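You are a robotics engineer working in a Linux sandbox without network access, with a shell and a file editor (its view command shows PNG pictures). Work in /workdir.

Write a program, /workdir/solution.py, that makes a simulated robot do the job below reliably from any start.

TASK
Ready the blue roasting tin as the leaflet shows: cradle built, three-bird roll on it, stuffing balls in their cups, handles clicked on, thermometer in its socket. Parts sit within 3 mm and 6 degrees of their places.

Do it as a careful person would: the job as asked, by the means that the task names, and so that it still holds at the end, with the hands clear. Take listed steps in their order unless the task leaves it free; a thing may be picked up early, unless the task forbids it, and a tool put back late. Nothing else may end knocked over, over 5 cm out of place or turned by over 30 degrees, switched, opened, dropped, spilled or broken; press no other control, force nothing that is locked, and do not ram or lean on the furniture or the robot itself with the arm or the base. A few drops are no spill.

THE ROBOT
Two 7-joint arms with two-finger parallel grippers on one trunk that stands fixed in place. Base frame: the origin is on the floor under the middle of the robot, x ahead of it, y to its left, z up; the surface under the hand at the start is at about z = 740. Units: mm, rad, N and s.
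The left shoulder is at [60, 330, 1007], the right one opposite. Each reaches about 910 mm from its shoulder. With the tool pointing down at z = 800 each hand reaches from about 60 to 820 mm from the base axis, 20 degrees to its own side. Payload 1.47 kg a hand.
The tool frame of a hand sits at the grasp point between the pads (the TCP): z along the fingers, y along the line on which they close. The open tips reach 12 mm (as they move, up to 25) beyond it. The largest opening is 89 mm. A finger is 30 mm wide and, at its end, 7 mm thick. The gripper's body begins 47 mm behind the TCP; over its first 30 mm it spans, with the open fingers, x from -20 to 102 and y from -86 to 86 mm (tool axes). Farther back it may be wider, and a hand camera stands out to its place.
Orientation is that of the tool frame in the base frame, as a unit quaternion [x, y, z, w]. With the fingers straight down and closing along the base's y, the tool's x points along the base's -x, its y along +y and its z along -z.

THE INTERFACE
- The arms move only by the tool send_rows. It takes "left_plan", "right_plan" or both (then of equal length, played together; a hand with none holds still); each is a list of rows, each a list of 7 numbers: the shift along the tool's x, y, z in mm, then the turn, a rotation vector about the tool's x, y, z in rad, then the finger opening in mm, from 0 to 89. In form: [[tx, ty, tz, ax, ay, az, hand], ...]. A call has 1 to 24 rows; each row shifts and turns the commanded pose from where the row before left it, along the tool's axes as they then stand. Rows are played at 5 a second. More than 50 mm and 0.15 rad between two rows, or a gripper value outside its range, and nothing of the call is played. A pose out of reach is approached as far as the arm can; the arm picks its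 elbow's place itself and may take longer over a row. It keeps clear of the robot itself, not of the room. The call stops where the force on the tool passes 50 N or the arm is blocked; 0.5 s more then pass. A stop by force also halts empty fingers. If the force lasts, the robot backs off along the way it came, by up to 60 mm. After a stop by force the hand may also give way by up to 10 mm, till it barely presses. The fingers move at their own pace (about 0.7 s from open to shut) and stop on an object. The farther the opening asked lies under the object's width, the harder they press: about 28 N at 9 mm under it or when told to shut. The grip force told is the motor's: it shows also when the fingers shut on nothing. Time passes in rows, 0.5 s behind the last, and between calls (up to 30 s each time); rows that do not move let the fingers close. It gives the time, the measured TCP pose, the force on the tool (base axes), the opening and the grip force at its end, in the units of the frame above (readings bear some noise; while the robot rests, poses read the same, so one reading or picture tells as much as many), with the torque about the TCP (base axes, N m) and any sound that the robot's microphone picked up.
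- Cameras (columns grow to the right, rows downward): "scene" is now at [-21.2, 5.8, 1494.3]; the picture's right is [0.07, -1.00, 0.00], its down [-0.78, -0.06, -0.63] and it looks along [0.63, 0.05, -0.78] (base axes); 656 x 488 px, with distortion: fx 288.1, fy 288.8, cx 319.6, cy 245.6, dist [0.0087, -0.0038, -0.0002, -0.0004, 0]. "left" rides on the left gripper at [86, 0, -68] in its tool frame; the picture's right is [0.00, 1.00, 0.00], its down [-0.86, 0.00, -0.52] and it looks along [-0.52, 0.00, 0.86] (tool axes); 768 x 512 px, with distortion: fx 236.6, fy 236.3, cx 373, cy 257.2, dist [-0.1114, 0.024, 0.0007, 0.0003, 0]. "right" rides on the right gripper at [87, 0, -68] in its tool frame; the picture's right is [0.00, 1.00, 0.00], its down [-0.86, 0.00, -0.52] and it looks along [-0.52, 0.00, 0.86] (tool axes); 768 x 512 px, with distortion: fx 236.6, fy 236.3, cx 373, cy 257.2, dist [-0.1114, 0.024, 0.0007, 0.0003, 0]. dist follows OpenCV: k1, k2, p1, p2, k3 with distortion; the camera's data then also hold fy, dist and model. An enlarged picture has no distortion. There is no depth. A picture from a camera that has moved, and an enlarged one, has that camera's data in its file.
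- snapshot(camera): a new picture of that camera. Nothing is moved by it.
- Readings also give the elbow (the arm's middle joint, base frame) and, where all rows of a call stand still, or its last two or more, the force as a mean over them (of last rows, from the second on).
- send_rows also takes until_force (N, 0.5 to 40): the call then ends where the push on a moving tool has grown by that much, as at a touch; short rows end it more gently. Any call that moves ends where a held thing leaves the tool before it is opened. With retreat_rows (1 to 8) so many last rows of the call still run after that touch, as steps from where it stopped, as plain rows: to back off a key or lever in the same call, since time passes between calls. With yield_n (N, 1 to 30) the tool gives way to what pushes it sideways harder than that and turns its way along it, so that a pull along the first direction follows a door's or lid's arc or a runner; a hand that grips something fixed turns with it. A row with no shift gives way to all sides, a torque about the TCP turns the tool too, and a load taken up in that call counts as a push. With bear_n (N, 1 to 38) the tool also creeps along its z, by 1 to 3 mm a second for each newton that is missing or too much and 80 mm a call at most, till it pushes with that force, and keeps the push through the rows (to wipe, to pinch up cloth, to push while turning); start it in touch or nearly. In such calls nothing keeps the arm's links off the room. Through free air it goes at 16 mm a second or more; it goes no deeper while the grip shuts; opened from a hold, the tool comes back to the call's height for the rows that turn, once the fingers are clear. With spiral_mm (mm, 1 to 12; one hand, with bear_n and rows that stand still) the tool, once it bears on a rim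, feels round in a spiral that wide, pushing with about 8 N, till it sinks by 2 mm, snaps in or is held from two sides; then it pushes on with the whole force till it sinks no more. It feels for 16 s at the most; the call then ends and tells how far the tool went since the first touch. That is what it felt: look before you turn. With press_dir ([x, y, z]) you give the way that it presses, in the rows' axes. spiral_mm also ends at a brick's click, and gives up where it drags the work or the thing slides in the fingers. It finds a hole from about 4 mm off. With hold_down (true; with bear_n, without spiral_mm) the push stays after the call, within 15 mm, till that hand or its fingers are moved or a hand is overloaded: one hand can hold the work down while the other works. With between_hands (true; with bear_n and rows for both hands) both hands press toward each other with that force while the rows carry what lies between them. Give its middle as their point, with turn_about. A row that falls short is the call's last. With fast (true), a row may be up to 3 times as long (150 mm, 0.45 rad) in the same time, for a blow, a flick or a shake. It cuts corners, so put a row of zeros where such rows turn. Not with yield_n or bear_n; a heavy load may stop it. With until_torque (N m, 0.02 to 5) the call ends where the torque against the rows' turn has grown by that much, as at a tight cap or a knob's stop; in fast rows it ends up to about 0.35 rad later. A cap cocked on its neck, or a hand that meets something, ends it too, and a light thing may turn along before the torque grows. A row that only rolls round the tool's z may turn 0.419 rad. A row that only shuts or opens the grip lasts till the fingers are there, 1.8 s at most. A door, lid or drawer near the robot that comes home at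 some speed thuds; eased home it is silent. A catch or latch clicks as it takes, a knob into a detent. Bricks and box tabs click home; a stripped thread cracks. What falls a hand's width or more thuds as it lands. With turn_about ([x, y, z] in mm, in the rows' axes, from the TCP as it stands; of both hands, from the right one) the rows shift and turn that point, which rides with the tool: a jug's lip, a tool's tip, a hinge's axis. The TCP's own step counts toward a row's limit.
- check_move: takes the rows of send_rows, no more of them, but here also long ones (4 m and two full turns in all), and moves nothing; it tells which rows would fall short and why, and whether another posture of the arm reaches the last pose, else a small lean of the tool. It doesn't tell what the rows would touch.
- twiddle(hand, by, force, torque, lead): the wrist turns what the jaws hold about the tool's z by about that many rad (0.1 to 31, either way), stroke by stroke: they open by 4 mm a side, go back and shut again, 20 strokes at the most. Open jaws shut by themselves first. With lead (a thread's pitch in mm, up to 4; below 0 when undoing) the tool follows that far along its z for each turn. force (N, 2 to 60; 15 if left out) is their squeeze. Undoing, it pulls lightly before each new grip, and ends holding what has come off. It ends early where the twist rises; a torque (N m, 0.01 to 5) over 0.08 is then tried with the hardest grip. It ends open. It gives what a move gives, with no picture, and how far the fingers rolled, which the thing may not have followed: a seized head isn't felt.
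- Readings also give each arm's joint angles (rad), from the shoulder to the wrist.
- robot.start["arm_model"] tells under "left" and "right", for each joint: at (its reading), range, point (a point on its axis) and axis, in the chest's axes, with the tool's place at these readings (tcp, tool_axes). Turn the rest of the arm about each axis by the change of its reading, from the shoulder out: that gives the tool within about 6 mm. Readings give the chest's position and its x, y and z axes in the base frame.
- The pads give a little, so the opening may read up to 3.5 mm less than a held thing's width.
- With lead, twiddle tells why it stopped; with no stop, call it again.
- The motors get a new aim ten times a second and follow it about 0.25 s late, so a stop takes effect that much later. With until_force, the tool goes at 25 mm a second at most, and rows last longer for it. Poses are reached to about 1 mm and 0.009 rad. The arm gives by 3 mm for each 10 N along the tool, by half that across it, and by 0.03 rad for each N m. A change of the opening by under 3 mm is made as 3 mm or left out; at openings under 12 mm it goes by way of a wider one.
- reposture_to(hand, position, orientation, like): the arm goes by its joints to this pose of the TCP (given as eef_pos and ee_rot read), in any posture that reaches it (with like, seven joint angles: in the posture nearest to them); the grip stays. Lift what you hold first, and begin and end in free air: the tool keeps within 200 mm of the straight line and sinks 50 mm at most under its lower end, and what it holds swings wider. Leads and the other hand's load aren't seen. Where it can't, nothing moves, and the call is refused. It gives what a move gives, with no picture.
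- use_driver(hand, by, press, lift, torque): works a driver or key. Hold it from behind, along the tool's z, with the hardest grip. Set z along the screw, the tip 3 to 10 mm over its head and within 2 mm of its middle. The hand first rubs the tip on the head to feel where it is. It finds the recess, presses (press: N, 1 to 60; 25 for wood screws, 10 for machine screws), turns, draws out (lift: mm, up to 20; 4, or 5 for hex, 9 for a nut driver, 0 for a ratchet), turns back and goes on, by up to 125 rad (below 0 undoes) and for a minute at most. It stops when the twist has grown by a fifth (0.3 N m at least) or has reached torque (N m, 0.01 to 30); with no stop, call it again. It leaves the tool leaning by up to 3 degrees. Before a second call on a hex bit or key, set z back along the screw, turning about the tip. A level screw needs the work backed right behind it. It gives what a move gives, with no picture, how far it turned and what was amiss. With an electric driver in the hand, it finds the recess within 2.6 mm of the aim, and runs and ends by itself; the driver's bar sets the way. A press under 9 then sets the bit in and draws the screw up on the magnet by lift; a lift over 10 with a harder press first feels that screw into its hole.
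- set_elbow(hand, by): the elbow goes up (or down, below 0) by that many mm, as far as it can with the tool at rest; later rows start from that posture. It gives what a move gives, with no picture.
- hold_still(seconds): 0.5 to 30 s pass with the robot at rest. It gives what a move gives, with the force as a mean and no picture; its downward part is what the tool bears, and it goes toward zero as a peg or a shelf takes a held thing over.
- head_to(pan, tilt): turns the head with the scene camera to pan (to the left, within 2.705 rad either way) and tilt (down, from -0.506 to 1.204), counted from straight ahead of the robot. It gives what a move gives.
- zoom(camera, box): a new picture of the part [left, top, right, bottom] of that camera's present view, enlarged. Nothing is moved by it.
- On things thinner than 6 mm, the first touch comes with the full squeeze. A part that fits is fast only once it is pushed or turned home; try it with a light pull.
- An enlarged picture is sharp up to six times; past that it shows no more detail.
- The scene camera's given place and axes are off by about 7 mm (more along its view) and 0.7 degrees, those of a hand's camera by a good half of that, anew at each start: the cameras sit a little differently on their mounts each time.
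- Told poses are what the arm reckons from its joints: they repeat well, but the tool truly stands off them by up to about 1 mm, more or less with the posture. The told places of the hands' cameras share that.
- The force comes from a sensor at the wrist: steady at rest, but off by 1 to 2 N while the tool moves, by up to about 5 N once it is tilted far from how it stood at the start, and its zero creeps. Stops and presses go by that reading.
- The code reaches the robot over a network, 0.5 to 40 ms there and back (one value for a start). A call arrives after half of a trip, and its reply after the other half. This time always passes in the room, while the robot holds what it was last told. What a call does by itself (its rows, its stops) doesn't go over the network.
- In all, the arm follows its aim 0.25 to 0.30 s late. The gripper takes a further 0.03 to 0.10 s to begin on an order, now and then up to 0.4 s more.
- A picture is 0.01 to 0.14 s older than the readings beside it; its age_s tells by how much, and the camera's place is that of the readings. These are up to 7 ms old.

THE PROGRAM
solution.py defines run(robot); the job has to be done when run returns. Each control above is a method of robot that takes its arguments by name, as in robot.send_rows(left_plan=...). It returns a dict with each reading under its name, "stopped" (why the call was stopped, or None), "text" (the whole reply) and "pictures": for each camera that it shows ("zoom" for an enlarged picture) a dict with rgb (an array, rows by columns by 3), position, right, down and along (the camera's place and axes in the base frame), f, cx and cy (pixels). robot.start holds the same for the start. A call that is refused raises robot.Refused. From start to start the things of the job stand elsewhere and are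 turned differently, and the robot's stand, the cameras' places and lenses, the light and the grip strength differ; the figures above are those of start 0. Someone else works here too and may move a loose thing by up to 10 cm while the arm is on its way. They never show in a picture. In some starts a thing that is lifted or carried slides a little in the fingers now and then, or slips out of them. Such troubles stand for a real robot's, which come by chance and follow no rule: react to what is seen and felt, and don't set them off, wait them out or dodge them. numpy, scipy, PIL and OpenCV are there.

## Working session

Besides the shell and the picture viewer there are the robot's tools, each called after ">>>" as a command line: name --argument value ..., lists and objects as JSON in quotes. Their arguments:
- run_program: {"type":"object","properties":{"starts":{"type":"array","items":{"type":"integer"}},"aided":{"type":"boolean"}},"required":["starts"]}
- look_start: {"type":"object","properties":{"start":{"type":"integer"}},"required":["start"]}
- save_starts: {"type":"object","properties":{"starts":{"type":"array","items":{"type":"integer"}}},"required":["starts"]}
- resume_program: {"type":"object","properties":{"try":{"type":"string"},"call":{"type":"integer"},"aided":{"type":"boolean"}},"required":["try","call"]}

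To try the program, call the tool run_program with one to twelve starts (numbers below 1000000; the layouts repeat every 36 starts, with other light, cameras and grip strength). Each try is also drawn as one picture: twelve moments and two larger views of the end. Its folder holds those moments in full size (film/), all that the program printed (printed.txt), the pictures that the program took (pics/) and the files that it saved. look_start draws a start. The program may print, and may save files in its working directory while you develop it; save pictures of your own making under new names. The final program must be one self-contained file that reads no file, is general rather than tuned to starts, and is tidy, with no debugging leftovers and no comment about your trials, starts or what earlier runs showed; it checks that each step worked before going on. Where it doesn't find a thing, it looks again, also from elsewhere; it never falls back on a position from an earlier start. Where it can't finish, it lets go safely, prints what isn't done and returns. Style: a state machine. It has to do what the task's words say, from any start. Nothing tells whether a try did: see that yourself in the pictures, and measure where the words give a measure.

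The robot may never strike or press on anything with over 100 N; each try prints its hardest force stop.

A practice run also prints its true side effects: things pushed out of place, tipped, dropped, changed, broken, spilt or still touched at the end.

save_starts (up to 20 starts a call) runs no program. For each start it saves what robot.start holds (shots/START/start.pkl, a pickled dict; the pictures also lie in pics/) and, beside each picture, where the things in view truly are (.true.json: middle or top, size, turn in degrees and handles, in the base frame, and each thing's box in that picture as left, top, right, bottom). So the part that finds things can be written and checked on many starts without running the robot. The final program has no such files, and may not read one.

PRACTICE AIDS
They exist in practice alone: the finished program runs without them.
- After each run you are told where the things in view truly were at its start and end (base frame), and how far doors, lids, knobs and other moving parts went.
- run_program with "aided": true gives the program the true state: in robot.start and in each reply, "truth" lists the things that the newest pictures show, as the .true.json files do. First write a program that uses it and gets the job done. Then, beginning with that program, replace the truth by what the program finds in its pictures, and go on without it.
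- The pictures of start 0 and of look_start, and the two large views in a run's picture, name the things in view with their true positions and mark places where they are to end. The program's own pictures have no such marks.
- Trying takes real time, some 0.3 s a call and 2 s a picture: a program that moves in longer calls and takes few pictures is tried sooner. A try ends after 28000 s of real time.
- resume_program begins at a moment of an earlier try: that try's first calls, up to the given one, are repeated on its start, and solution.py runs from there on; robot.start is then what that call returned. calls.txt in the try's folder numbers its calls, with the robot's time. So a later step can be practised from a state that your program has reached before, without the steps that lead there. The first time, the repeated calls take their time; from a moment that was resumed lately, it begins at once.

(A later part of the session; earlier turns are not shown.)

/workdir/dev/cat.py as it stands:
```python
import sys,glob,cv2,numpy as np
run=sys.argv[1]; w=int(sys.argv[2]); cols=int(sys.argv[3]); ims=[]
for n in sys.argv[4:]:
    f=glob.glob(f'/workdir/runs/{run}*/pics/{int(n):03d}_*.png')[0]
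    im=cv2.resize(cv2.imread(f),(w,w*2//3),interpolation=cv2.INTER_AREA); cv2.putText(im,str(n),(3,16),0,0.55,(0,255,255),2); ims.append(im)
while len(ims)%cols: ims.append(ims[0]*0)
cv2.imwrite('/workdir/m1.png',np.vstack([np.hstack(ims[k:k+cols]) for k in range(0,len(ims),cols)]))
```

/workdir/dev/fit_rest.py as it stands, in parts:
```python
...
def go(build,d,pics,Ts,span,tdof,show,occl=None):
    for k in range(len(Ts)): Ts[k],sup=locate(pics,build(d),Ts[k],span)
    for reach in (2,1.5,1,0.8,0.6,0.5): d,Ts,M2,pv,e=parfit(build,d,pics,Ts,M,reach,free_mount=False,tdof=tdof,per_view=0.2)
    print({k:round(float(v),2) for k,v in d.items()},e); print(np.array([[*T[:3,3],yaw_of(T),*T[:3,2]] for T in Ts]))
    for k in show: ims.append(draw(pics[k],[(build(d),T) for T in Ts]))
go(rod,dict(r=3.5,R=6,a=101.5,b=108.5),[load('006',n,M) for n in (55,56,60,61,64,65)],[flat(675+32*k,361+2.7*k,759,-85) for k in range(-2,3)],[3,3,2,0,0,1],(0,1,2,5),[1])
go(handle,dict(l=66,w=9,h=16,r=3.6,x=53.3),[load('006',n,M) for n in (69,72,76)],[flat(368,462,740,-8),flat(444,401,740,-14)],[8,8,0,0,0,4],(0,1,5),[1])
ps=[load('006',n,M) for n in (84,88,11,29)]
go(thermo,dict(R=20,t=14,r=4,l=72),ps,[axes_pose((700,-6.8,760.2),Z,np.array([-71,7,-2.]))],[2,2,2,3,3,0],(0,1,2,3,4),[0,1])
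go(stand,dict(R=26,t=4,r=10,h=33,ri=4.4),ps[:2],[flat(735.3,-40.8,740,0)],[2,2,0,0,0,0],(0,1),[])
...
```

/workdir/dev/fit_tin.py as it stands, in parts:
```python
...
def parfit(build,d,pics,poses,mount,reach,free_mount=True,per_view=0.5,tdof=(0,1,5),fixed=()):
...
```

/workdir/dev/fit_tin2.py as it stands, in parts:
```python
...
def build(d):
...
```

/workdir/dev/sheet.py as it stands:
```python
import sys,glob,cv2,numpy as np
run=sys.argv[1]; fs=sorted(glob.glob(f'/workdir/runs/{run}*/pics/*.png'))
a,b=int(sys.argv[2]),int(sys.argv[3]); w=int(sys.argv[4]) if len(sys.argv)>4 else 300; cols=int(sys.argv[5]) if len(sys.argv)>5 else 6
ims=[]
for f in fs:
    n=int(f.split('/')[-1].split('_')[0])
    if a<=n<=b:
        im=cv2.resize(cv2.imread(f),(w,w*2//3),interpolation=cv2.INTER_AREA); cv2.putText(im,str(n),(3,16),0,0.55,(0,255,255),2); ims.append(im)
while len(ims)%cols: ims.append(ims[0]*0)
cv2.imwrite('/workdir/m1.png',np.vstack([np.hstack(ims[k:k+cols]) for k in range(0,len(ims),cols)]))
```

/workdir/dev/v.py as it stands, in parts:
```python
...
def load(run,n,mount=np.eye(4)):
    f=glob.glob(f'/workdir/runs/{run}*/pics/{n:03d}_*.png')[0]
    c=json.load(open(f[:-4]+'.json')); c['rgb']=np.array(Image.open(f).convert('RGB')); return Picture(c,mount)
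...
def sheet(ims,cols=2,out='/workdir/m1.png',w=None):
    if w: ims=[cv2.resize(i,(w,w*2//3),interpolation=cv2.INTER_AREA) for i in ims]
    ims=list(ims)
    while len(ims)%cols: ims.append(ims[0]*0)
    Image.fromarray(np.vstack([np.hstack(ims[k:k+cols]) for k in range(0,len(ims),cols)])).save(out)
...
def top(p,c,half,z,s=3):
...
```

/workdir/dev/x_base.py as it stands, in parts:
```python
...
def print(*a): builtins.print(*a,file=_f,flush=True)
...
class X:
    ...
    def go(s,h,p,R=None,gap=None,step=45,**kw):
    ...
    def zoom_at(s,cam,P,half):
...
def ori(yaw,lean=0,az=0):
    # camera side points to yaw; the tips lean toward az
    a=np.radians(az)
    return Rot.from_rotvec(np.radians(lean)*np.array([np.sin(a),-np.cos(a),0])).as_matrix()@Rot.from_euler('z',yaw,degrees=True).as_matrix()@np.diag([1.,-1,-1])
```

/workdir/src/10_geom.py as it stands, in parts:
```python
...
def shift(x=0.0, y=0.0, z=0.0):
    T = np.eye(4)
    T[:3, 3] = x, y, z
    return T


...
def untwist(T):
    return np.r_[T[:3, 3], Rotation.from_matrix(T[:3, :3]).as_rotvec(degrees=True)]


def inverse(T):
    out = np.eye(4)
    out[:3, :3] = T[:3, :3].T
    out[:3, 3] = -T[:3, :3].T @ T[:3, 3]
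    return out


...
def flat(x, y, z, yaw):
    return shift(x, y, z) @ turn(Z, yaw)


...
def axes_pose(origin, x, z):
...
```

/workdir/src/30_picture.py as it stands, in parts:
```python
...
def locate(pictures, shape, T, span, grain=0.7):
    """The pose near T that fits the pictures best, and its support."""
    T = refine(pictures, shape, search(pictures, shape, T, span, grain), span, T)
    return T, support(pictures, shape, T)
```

View /workdir/m1.png

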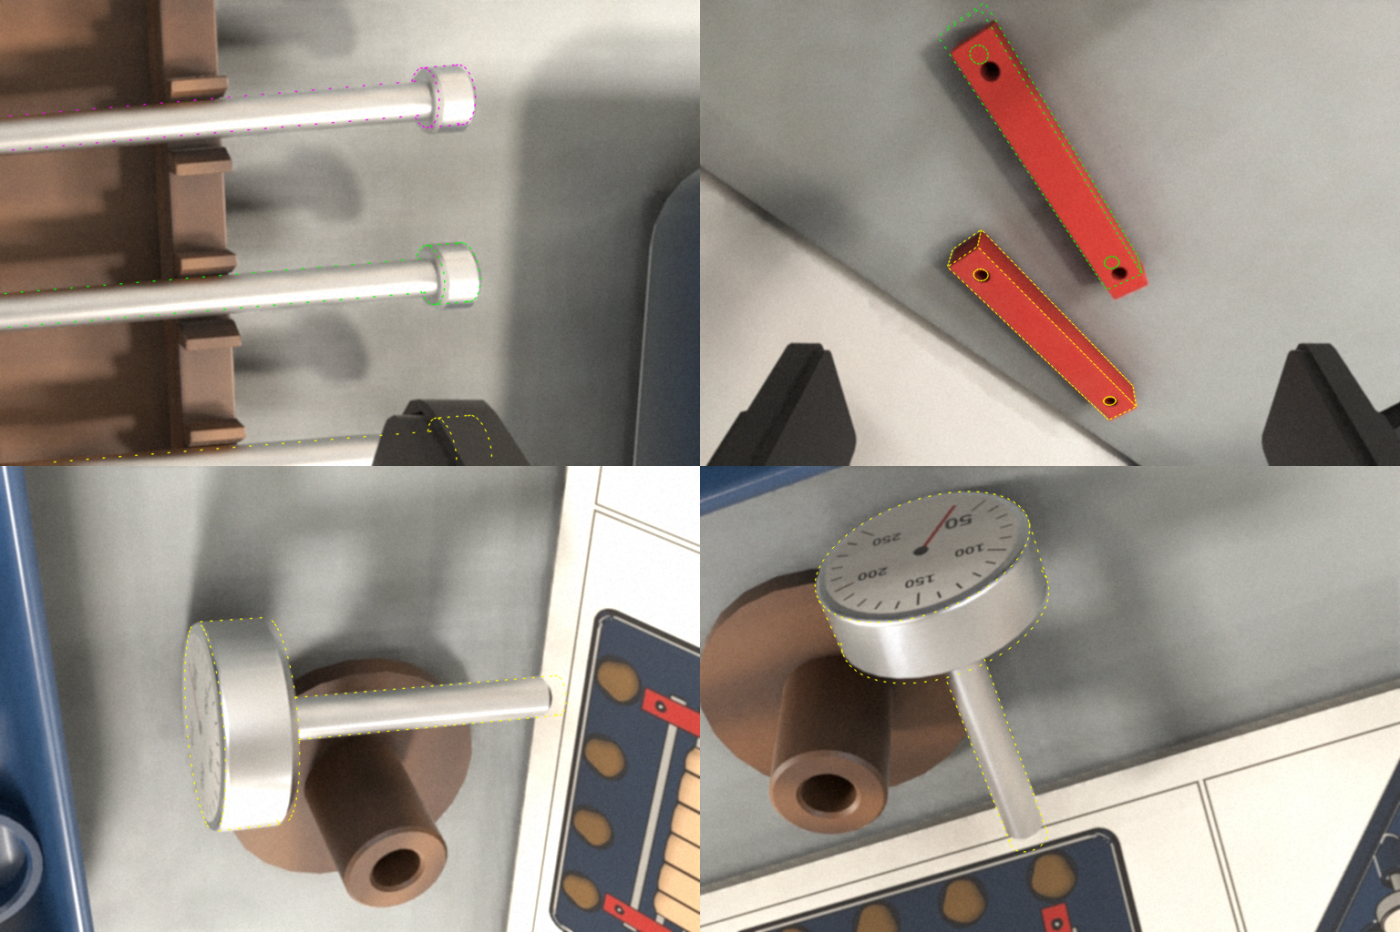

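```bash
cd /workdir; cat dev/x_base.py > solution.py; cat >> solution.py <<'E'
def run(robot):
    x=X(robot)
    x.rep('left',[450,250,1000],ori(0))
    x.rep('right',[400,-350,1050],ori(0))
    T=[565,60,755]
    for h,away in (('left',[350,250,1050]),('right',None)):
        for p,R in (([450,60,860],ori(0,15,0)),([450,60,1100],ori(0,15,0)),([480,-60,950],ori(0)),([480,180,950],ori(0)),([600,60,950],ori(0)),([380,60,950],ori(0)),([565,100,880],ori(-90)),([565,20,880],ori(90)),([450,60,1050],ori(90)),([450,60,1050],ori(-90))):
            x.rep(h,p,R); x.last=robot.hold_still(seconds=0.5); x.zoom_at(h,T,170)
        if away: x.rep(h,away,ori(0))
    x.rep('right',[400,-250,900],ori(0))
    for g in (89,60,30,6,0):
        x.go('right',[400,-250,900],gap=g); x.last=robot.hold_still(seconds=1); robot.zoom(camera='right',box=[200,240,560,480])
    robot.head_to(pan=0.15,tilt=0.7)
    r=robot.snapshot(camera='scene'); c=r['pictures']['scene']
    for P in ([800,-35,880],[780,90,790],[780,-35,790],[780,245,790],[820,-35,950],[820,90,950]):
        q=np.array([c['right'],c['down'],c['along']])@(np.array(P)-c['position']); u,v=c['f']*q[:2]/q[2]+[c['cx'],c['cy']]
        robot.zoom(camera='scene',box=[int(u-36),int(v-27),int(u+36),int(v+27)])
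    pickle.dump(x.log,open('log.pkl','wb'))
E
```

```text
(no output)
```

>>> run_program --starts '[13]'

```text
start 13: the program ran to its end; ended at 95 s after 87 calls; force stops 0; side effects: none; picture: runs/007_start13/film.png
truly, at the start (base frame, mm): blue roasting tin middle [565.0, 60.0, 758.0], turned -90.0 degrees; cradle frame middle [458.0, 300.0, 791.0], turned -83.0 degrees; cradle frame middle [463.0, 253.0, 791.0], turned -83.0 degrees; cradle rod middle [616.0, 357.0, 759.0], turned -86.0 degrees; cradle rod middle [648.0, 360.0, 759.0], turned -86.0 degrees; cradle rod middle [680.0, 362.0, 759.0], turned -86.0 degrees; cradle rod middle [712.0, 365.0, 759.0], turned -86.0 degrees; cradle rod middle [744.0, 367.0, 759.0], turned -86.0 degrees; three-bird roll middle [629.0, -240.0, 772.0], turned -90.0 degrees; stuffing ball middle [337.0, 23.0, 755.0], turned -23.0 degrees; stuffing ball middle [331.0, -167.0, 755.0], turned -143.0 degrees; stuffing ball middle [764.0, -179.0, 755.0], turned -116.0 degrees; stuffing ball middle [321.0, -324.0, 755.0], turned -126.0 degrees; stuffing ball middle [513.0, -319.0, 759.0], turned -97.0 degrees; stuffing ball middle [405.0, -7.0, 755.0], turned 62.0 degrees; stuffing ball middle [719.0, -269.0, 755.0], turned -25.0 degrees
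truly, at the end (base frame, mm): blue roasting tin middle [565.0, 60.0, 758.0], turned -90.0 degrees; cradle frame middle [458.0, 300.0, 791.0], turned -83.0 degrees; cradle frame middle [463.0, 253.0, 791.0], turned -83.0 degrees; cradle rod middle [616.0, 357.0, 759.0], turned -86.0 degrees; cradle rod middle [648.0, 360.0, 759.0], turned -86.0 degrees; cradle rod middle [680.0, 362.0, 759.0], turned -86.0 degrees; cradle rod middle [712.0, 365.0, 759.0], turned -86.0 degrees; cradle rod middle [744.0, 367.0, 759.0], turned -86.0 degrees; three-bird roll middle [629.0, -240.0, 772.0], turned -90.0 degrees; stuffing ball middle [337.0, 23.0, 755.0], turned -23.0 degrees; stuffing ball middle [331.0, -167.0, 755.0], turned -143.0 degrees; stuffing ball middle [764.0, -179.0, 755.0], turned -116.0 degrees; stuffing ball middle [321.0, -324.0, 755.0], turned -126.0 degrees; stuffing ball middle [513.0, -319.0, 759.0], turned -97.0 degrees; stuffing ball middle [405.0, -7.0, 755.0], turned 62.0 degrees; stuffing ball middle [719.0, -269.0, 755.0], turned -25.0 degrees
```

```bash
cd /workdir; d=$(ls -d runs/* | tail -1); grep -v '^zoom' $d/log.txt | cut -c1-90 | grep -v 'None dt' ; python3 dev/sheet.py 007 1 999 260 7
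```

```text
go right 1 err [0.5 0.8 0.4] [-0.002 -0.002  0.   ] None t 82.2 pics [] wall 0.2 F [0.1, 0
go right 1 err [-0.2 -0.3 -0.7] [0. 0. 0.] None t 84.9 pics [] wall 0.2 F [0.0, 0.6, 0.1] 
go right 1 err [-0.3 -0.3  0.5] [0. 0. 0.] None t 87.6 pics [] wall 0.2 F [-0.1, 0.5, 0.0]
go right 1 err [-0.3  0.9  0.1] [0. 0. 0.] None t 90.1 pics [] wall 0.2 F [0.0, 0.3, 0.2] 
go right 1 err [ 0.8 -0.1  0.1] [0. 0. 0.] None t 92.6 pics [] wall 0.2 F [0.0, 0.2, 0.3] 
```

View /workdir/m1.png

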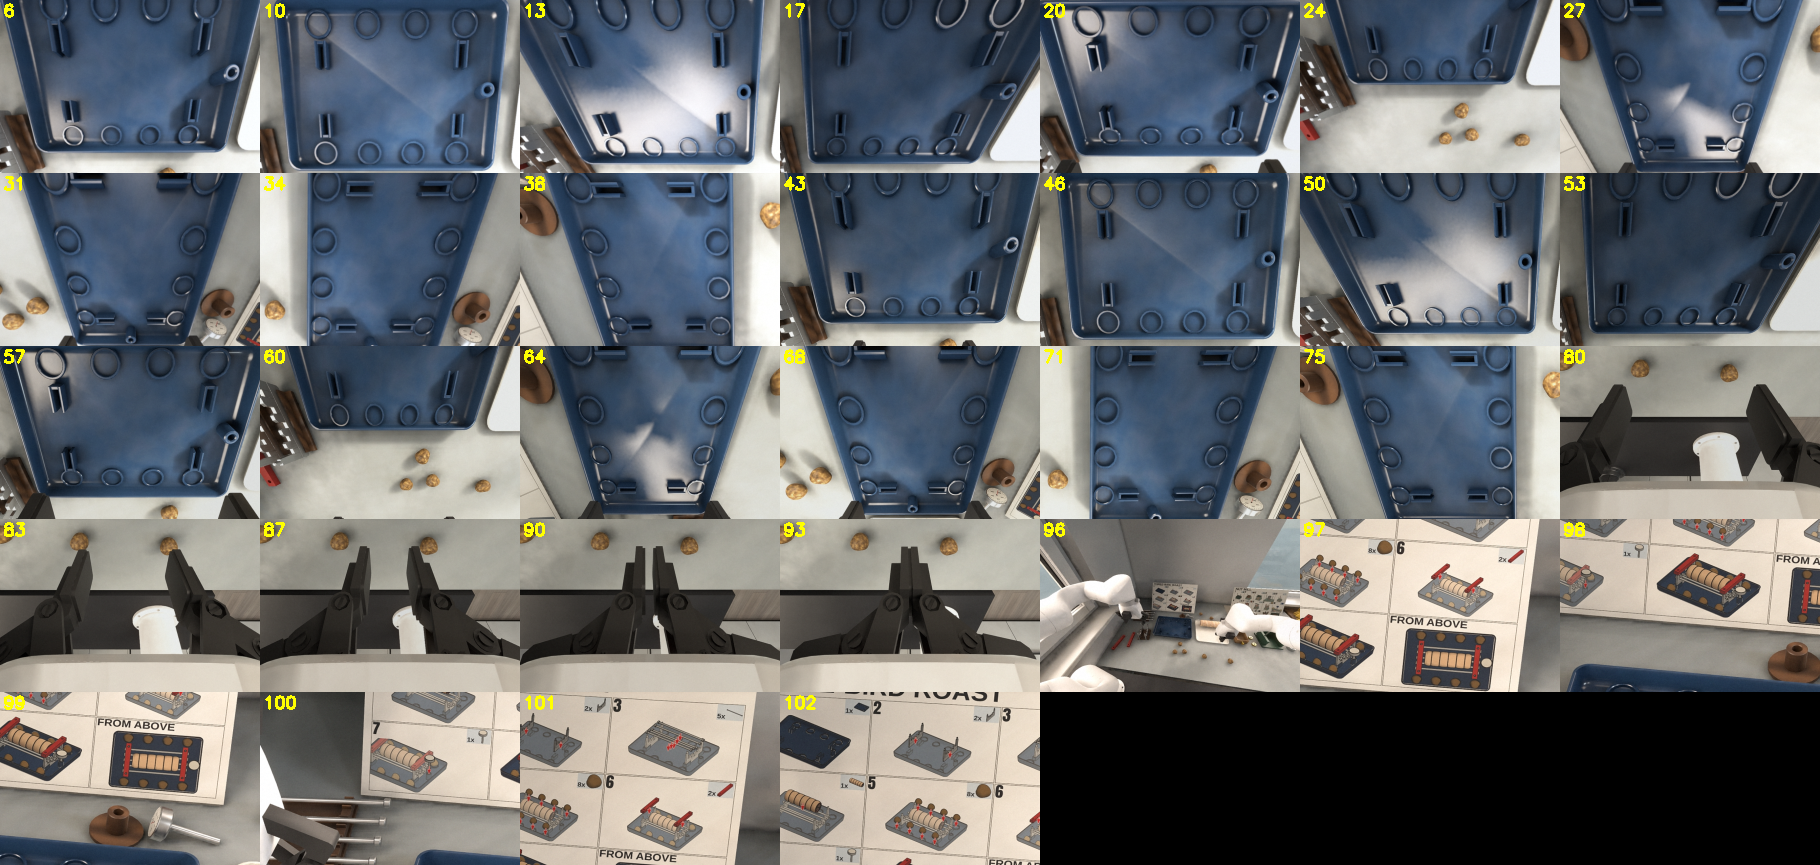

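```bash
cd /workdir/dev; cat > fit_tin3.py <<'E'
from v import *
from fit_tin import parfit
from fit_tin2 import build
init=dict(a=150.9,b=110.7,rz=29.7,cx1=33.35,cx2=100,cy=86.6,cz=9,ro=17.8,ri=14.7,sx=96,sg=5.4,sw=7.8,sy0=30.2,sy1=58.7,sy2=62.9,sz=23.1,kx=130.3,kz=36,kro=8.3,kri=4.47,kch=1,ch=3.2,sg2=3.35,kr=9.6)
for name,ids in (('L',(6,10,13,17,20,24,27,31,34,38)),('R',(43,46,50,53,57,60,64,68,71,75))):
    pics=[load('007',n) for n in ids]
    T=flat(565,60,740,-90); d=init; s=build(d); M=np.eye(4)
    for p in pics:
        Ti,sup=locate([p],s,T,[9,9,6,0,0,1]); p.pose=T@inverse(Ti)@p.pose; print(round(sup,2),end=' ')
    for it,reach in enumerate((1,0.8,0.7,0.6,0.6,0.5,0.5)):
        d,(T,),M,pv,e=parfit(build,d,pics,[T],M,reach,fixed=tuple(d) if it<2 else ())
        if it in(1,6): print({k:round(float(v),2) for k,v in d.items()} if it>1 else '',untwist(T),untwist(M),e); print(pv.T)
    np.save(f'mount13{name}.npy',M)
E
time python3 fit_tin3.py; cd ..; python3 dev/cat.py 007 656 2 99 101 
```

```text
0.82 0.84 0.75 0.83 0.8 0.86 0.79 0.83 0.83 0.84  [565.89  60.08 740.     0.     0.   -90.  ] [ 0.42 -1.32  2.79 -0.22 -0.14  0.2 ] 0.5903135323093376
[[ 0.04  0.2  -0.12 -0.09  0.45 -0.79  0.38  0.43 -0.3  -0.21]
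 [-0.1  -0.03 -0.75  0.93  0.01 -0.11  0.03 -0.01  0.16 -0.13]
 [-0.47  0.73 -0.24 -0.41  0.06  0.02 -0.38 -0.34  0.58  0.52]]
{'a': 149.97, 'b': 109.98, 'rz': 28.82, 'cx1': 33.05, 'cx2': 99.09, 'cy': 85.74, 'cz': 8.98, 'ro': 17.56, 'ri': 14.57, 'sx': 95.09, 'sg': 5.34, 'sw': 7.82, 'sy0': 29.82, 'sy1': 58.18, 'sy2': 62.5, 'sz': 22.74, 'kx': 129.34, 'kz': 36.05, 'kro': 8.7, 'kri': 4.24, 'kch': 1.89, 'ch': 3.02, 'sg2': 3.25, 'kr': 9.62} [565.48  60.09 740.     0.     0.   -90.  ] [ 0.44 -2.16  5.18 -0.22 -0.14  0.2 ] 0.5022674094416415
[[-0.03  0.03 -0.01  0.03 -0.14 -0.05  0.01  0.05 -0.01  0.11]
 [-0.1  -0.03  0.07  0.06  0.02 -0.1  -0.05  0.09  0.03  0.01]
 [ 0.03 -0.03 -0.11 -0.32  0.12  0.03 -0.04  0.06  0.17  0.08]]
0.83 0.86 0.78 0.84 0.83 0.87 0.81 0.86 0.83 0.86  [564.69  59.33 740.    -0.    -0.   -90.02] [-3.21  2.87 -1.19 -0.38 -0.04  0.18] 0.5761347818784239
[[-0.02  0.24 -0.13 -0.34  0.54 -0.65  0.35  0.45 -0.18 -0.25]
 [-0.03 -0.09 -0.77  1.08  0.03 -0.05 -0.23 -0.01  0.09 -0.03]
 [-0.63  0.8  -0.19 -0.12 -0.01 -0.04 -0.54 -0.24  0.44  0.6 ]]
{'a': 149.95, 'b': 109.98, 'rz': 28.88, 'cx1': 33.02, 'cx2': 99.04, 'cy': 85.67, 'cz': 9.13, 'ro': 17.52, 'ri': 14.63, 'sx': 95.05, 'sg': 5.43, 'sw': 7.71, 'sy0': 29.87, 'sy1': 58.32, 'sy2': 62.5, 'sz': 22.84, 'kx': 129.24, 'kz': 35.96, 'kro': 8.42, 'kri': 4.42, 'kch': 1.72, 'ch': 3.06, 'sg2': 3.41, 'kr': 9.53} [564.26  59.34 740.    -0.    -0.   -90.03] [-3.19  2.08  1.25 -0.38 -0.05  0.18] 0.4760494024709269
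[[-0.04  0.05 -0.02 -0.2  -0.07  0.1  -0.05  0.06  0.1   0.07]
 [-0.03 -0.1   0.1   0.17  0.07 -0.05 -0.31  0.08 -0.06  0.13]
 [-0.1   0.02 -0.06 -0.04  0.07 -0.03 -0.16  0.14  0.02  0.13]]
real	0m15.822s
user	0m16.700s
sys	0m0.253s
```

View /workdir/m1.png

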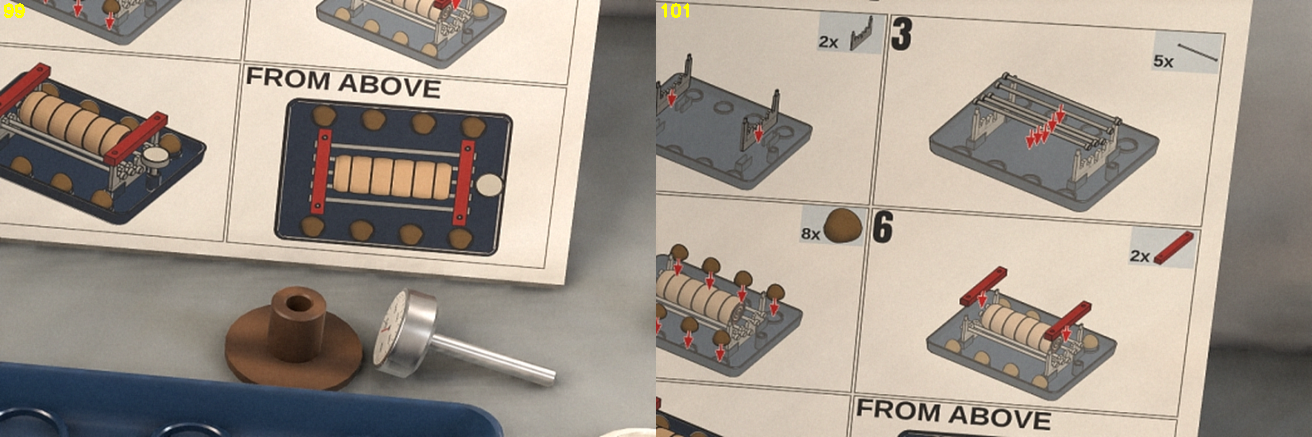

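```bash
cd /workdir/dev; python3 - <<'E'
from v import *
from fit_tin import parfit
from fit_tin2 import build
d=dict(a=150,b=110,rz=28.85,cx1=33,cx2=99,cy=85.7,cz=9,ro=17.55,ri=14.6,sx=95,sg=5.4,sw=7.75,sy0=29.85,sy1=58.25,sy2=62.5,sz=22.8,kx=129.3,kz=36,kro=8.5,kri=4.3,kch=1.8,ch=3,sg2=3.35,kr=9.6)
M=np.load('mount2L.npy')@shift(0,0,2.5)
pics=[load('006',n,M) for n in (6,11,16,20,25,29,7,12,17,21,26,30)]+[load('003',n,M) for n in (2,4,5)]
T=flat(565.45,59.8,740,-90)
for reach in (1,0.8,0.6,0.5): d,(T,),M,pv,e=parfit(build,d,pics,[T],M,reach,fixed=tuple(d))
print(untwist(T),untwist(M),e); np.save('mount2L.npy',M)
E
python3 fit_frame.py; sed -i 's/flat(444,401,740,-14)\],\[8,8/flat(430,398,740,-14)],[12,12/; s/dict(r=3.5,R=6,a=101.5,b=108.5)/dict(r=3.5,R=6,a=100.5,b=108.5)/; s/dict(R=20,t=14,r=4,l=72)/dict(R=19,t=13,r=3.8,l=70)/; s/(2,1.5,1,0.8,0.6,0.5)/(1.2,1,0.8,0.6,0.5)/' fit_rest.py; python3 fit_rest.py
```

```text
[565.45  59.75 740.    -0.    -0.   -90.01] [-1.3  -0.4   4.07 -0.25 -0.27  0.04] 0.5396131345801407
[505.6  300.68 748.     0.     0.   -85.64] 0.5738450870093702
[509.22 252.9  748.     0.     0.   -85.61] 0.5994462704328896
{'w': 57.71, 't': 3.05, 'pin': 46.04, 'pin2': 47.84, 'pz': 75.19, 'py': 52.93, 'pr': 3.01, 'ptop': 87.43, 'n0': 4.45, 'z0': 22.12, 'n1a': 16.62, 'n1b': 25.38, 'z1': 32.6, 'n2a': 37.49, 'z2': 38.69, 't1': 42.25, 't2': 48.27, 'ch': 2.74, 'chz': 4.2} [array([505.41, 300.73, 748.  ,   0.08,   0.09, -85.59]), array([509.11, 252.92, 748.  ,   0.07,   0.07, -85.57])] 0.49083611596761645
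[[ 0.31  0.1  -0.31  0.05 -0.34  0.12 -0.07 -0.07  0.22]
 [ 0.03  0.04  0.08 -0.11  0.14 -0.31  0.21 -0.01 -0.05]
 [ 0.02  0.17 -0.16  0.07 -0.   -0.08 -0.04 -0.08  0.07]]
{'r': 3.03, 'R': 5.25, 'a': 101.07, 'b': 107.54} 0.646599423316848
[[612.13 354.48 761.37 -85.08   0.     0.     1.  ]
 [644.02 357.54 760.61 -85.01   0.     0.     1.  ]
 [675.92 360.24 760.68 -85.03   0.     0.     1.  ]
 [707.8  362.91 760.69 -85.05   0.     0.     1.  ]
 [739.7  365.7  760.64 -85.12   0.     0.     1.  ]]
{'l': 65.88, 'w': 9.13, 'h': 15.05, 'r': 3.33, 'x': 53.16} 0.4245724697733401
[[368.65 464.69 740.    -7.85   0.     0.     1.  ]
 [428.97 398.12 740.   -14.76   0.     0.     1.  ]]
{'R': 19.42, 't': 12.06, 'r': 4.0, 'l': 68.17} 0.5424893362160595
[[701.13  -6.85 759.17 174.37  -0.99   0.09  -0.04]]
{'R': 27.8, 't': 5.07, 'r': 10.87, 'h': 33.21, 'ri': 4.4} 0.6293888570613736
[[735.4 -40.3 740.    0.    0.    0.    1. ]]
```

View /workdir/m1.png

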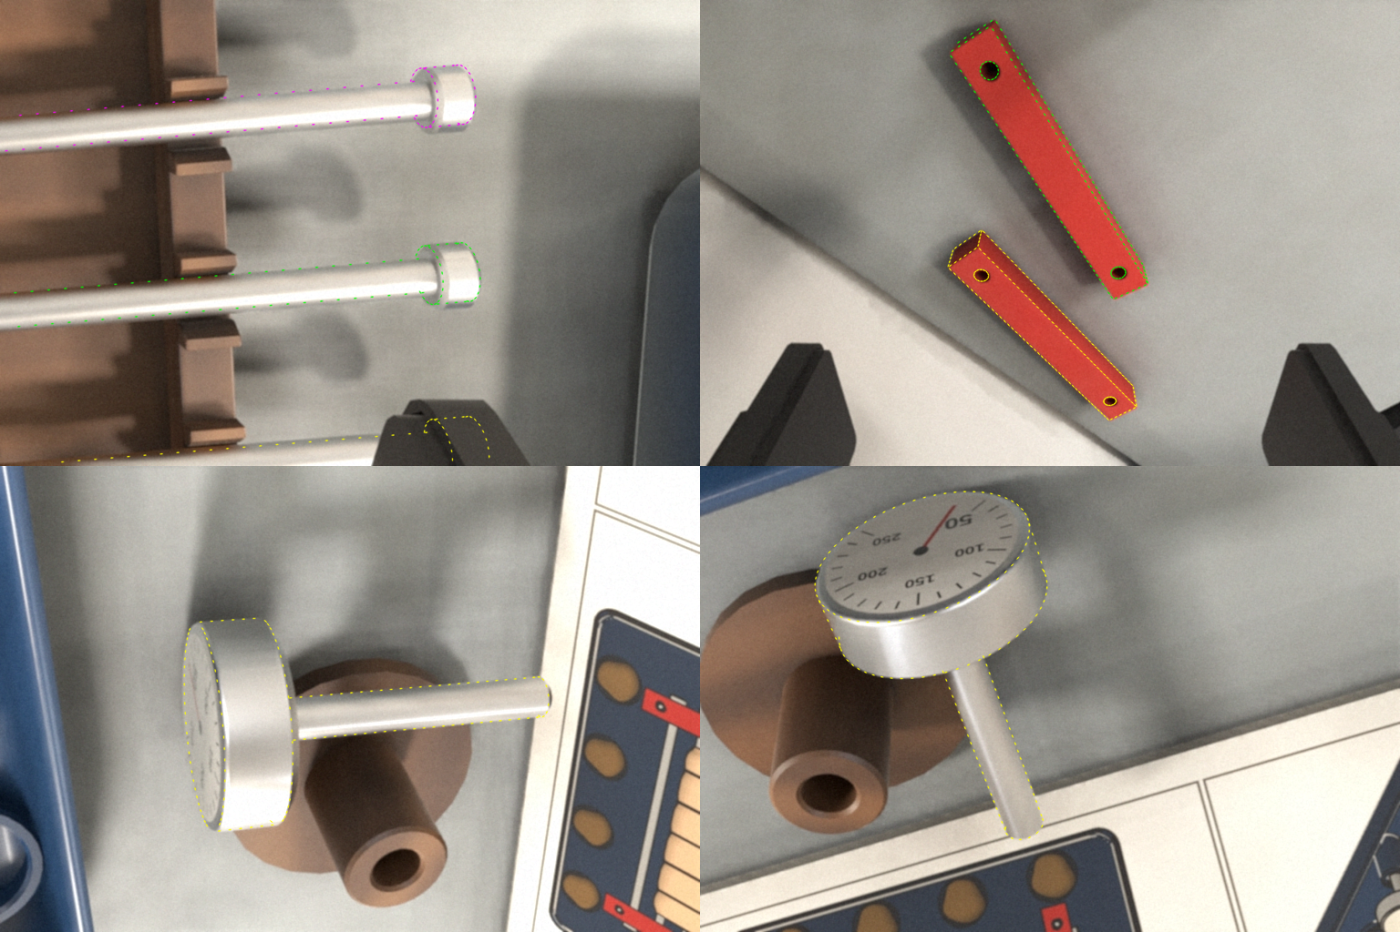

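```bash
cd /workdir
cd dev; python3 - <<'E'
from v import *
L=pickle.load(open(glob.glob('../runs/006*/log.pkl')[0],'rb'))
zs=[l for l in L if l['kind']=='zoom'][-5:]
def tool(l):
    T=shift(*l['state']['left_eef_pos']); T[:3,:3]=Rotation.from_quat(l['state']['left_ee_rot']).as_matrix(); return T
M=np.eye(4)
ims=[top(load('006',115,M),tool(zs[1])@axes_pose((0,0,-50),X,-Y),(120,90),0,4),top(load('006',119,M),tool(zs[2])@axes_pose((0,0,-50),Y,X),(120,90),0,4)]
sheet(ims,2)
E
```

```text
Traceback (most recent call last):
  File "<stdin>", line 7, in <module>
  File "<stdin>", line 5, in tool
KeyError: 'left_eef_pos'
```

View /workdir/m1.png

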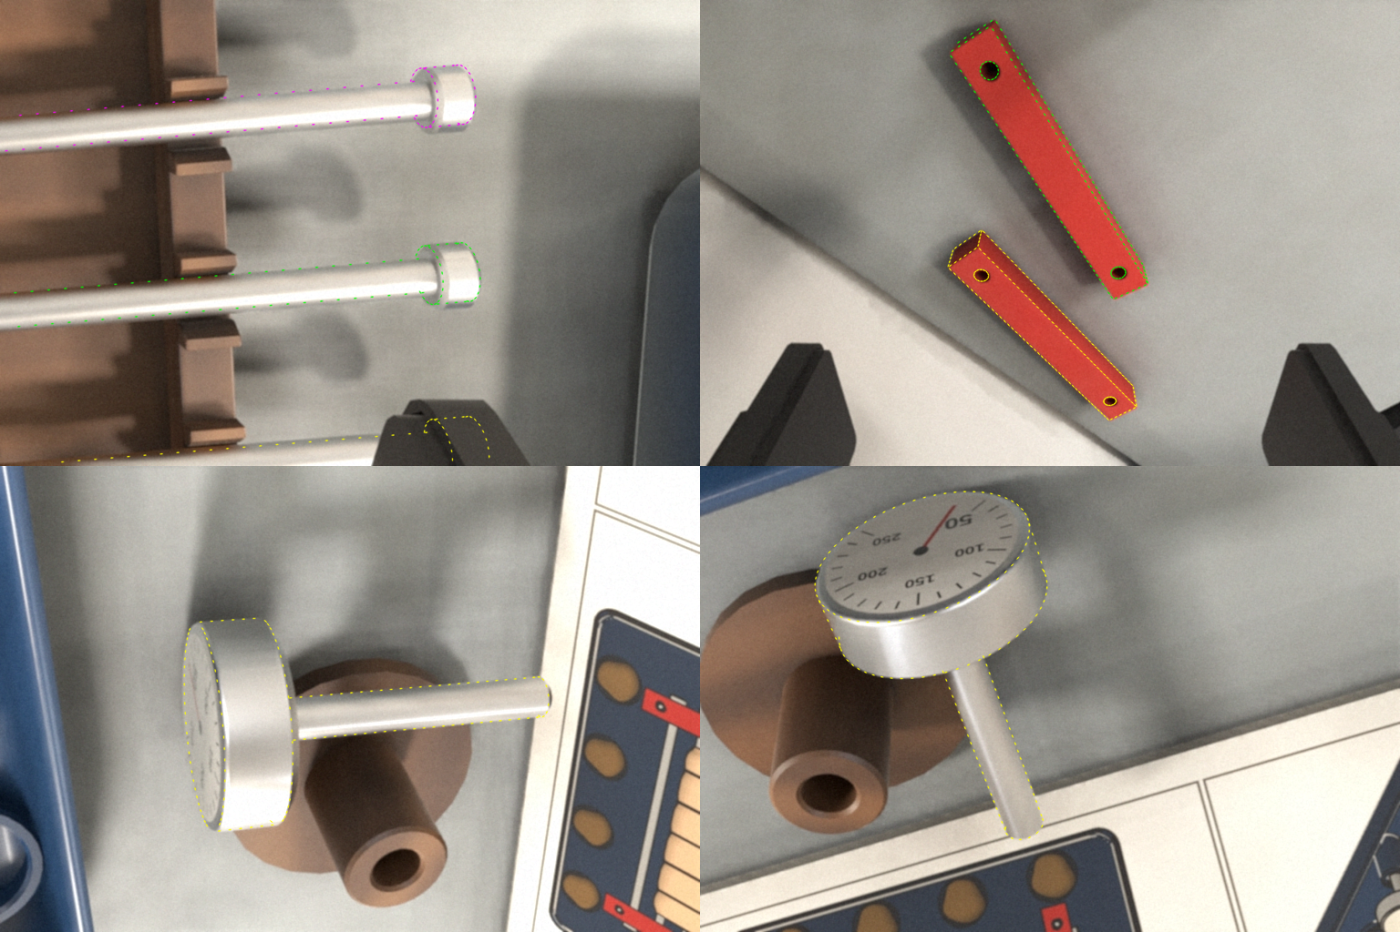

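```bash
cd /workdir; ls . src dev runs shots; wc -l src/* dev/*.py
```

```text
.:
dev
m1.png
m2.png
mont.py
pics
runs
shots
solution.py
src
start0

dev:
cat.py
fit_frame.py
fit_rest.py
fit_tin.py
fit_tin2.py
fit_tin3.py
mount13L.npy
mount13R.npy
mount2L.npy
sheet.py
u.py
v.py
x_base.py

runs:
002_start0
003_start2
004_start2
005_start2
006_start2
007_start13

shots:
0
1
10
11
12
13
14
15
16
17
2
3
4
5
6
7
8
9

src:
10_geom.py
20_shape.py
30_picture.py
   75 src/10_geom.py
  100 src/20_shape.py
  173 src/30_picture.py
    7 dev/cat.py
   26 dev/fit_frame.py
   26 dev/fit_rest.py
   60 dev/fit_tin.py
   31 dev/fit_tin2.py
   13 dev/fit_tin3.py
   10 dev/sheet.py
   37 dev/u.py
   36 dev/v.py
   89 dev/x_base.py
  683 total
```

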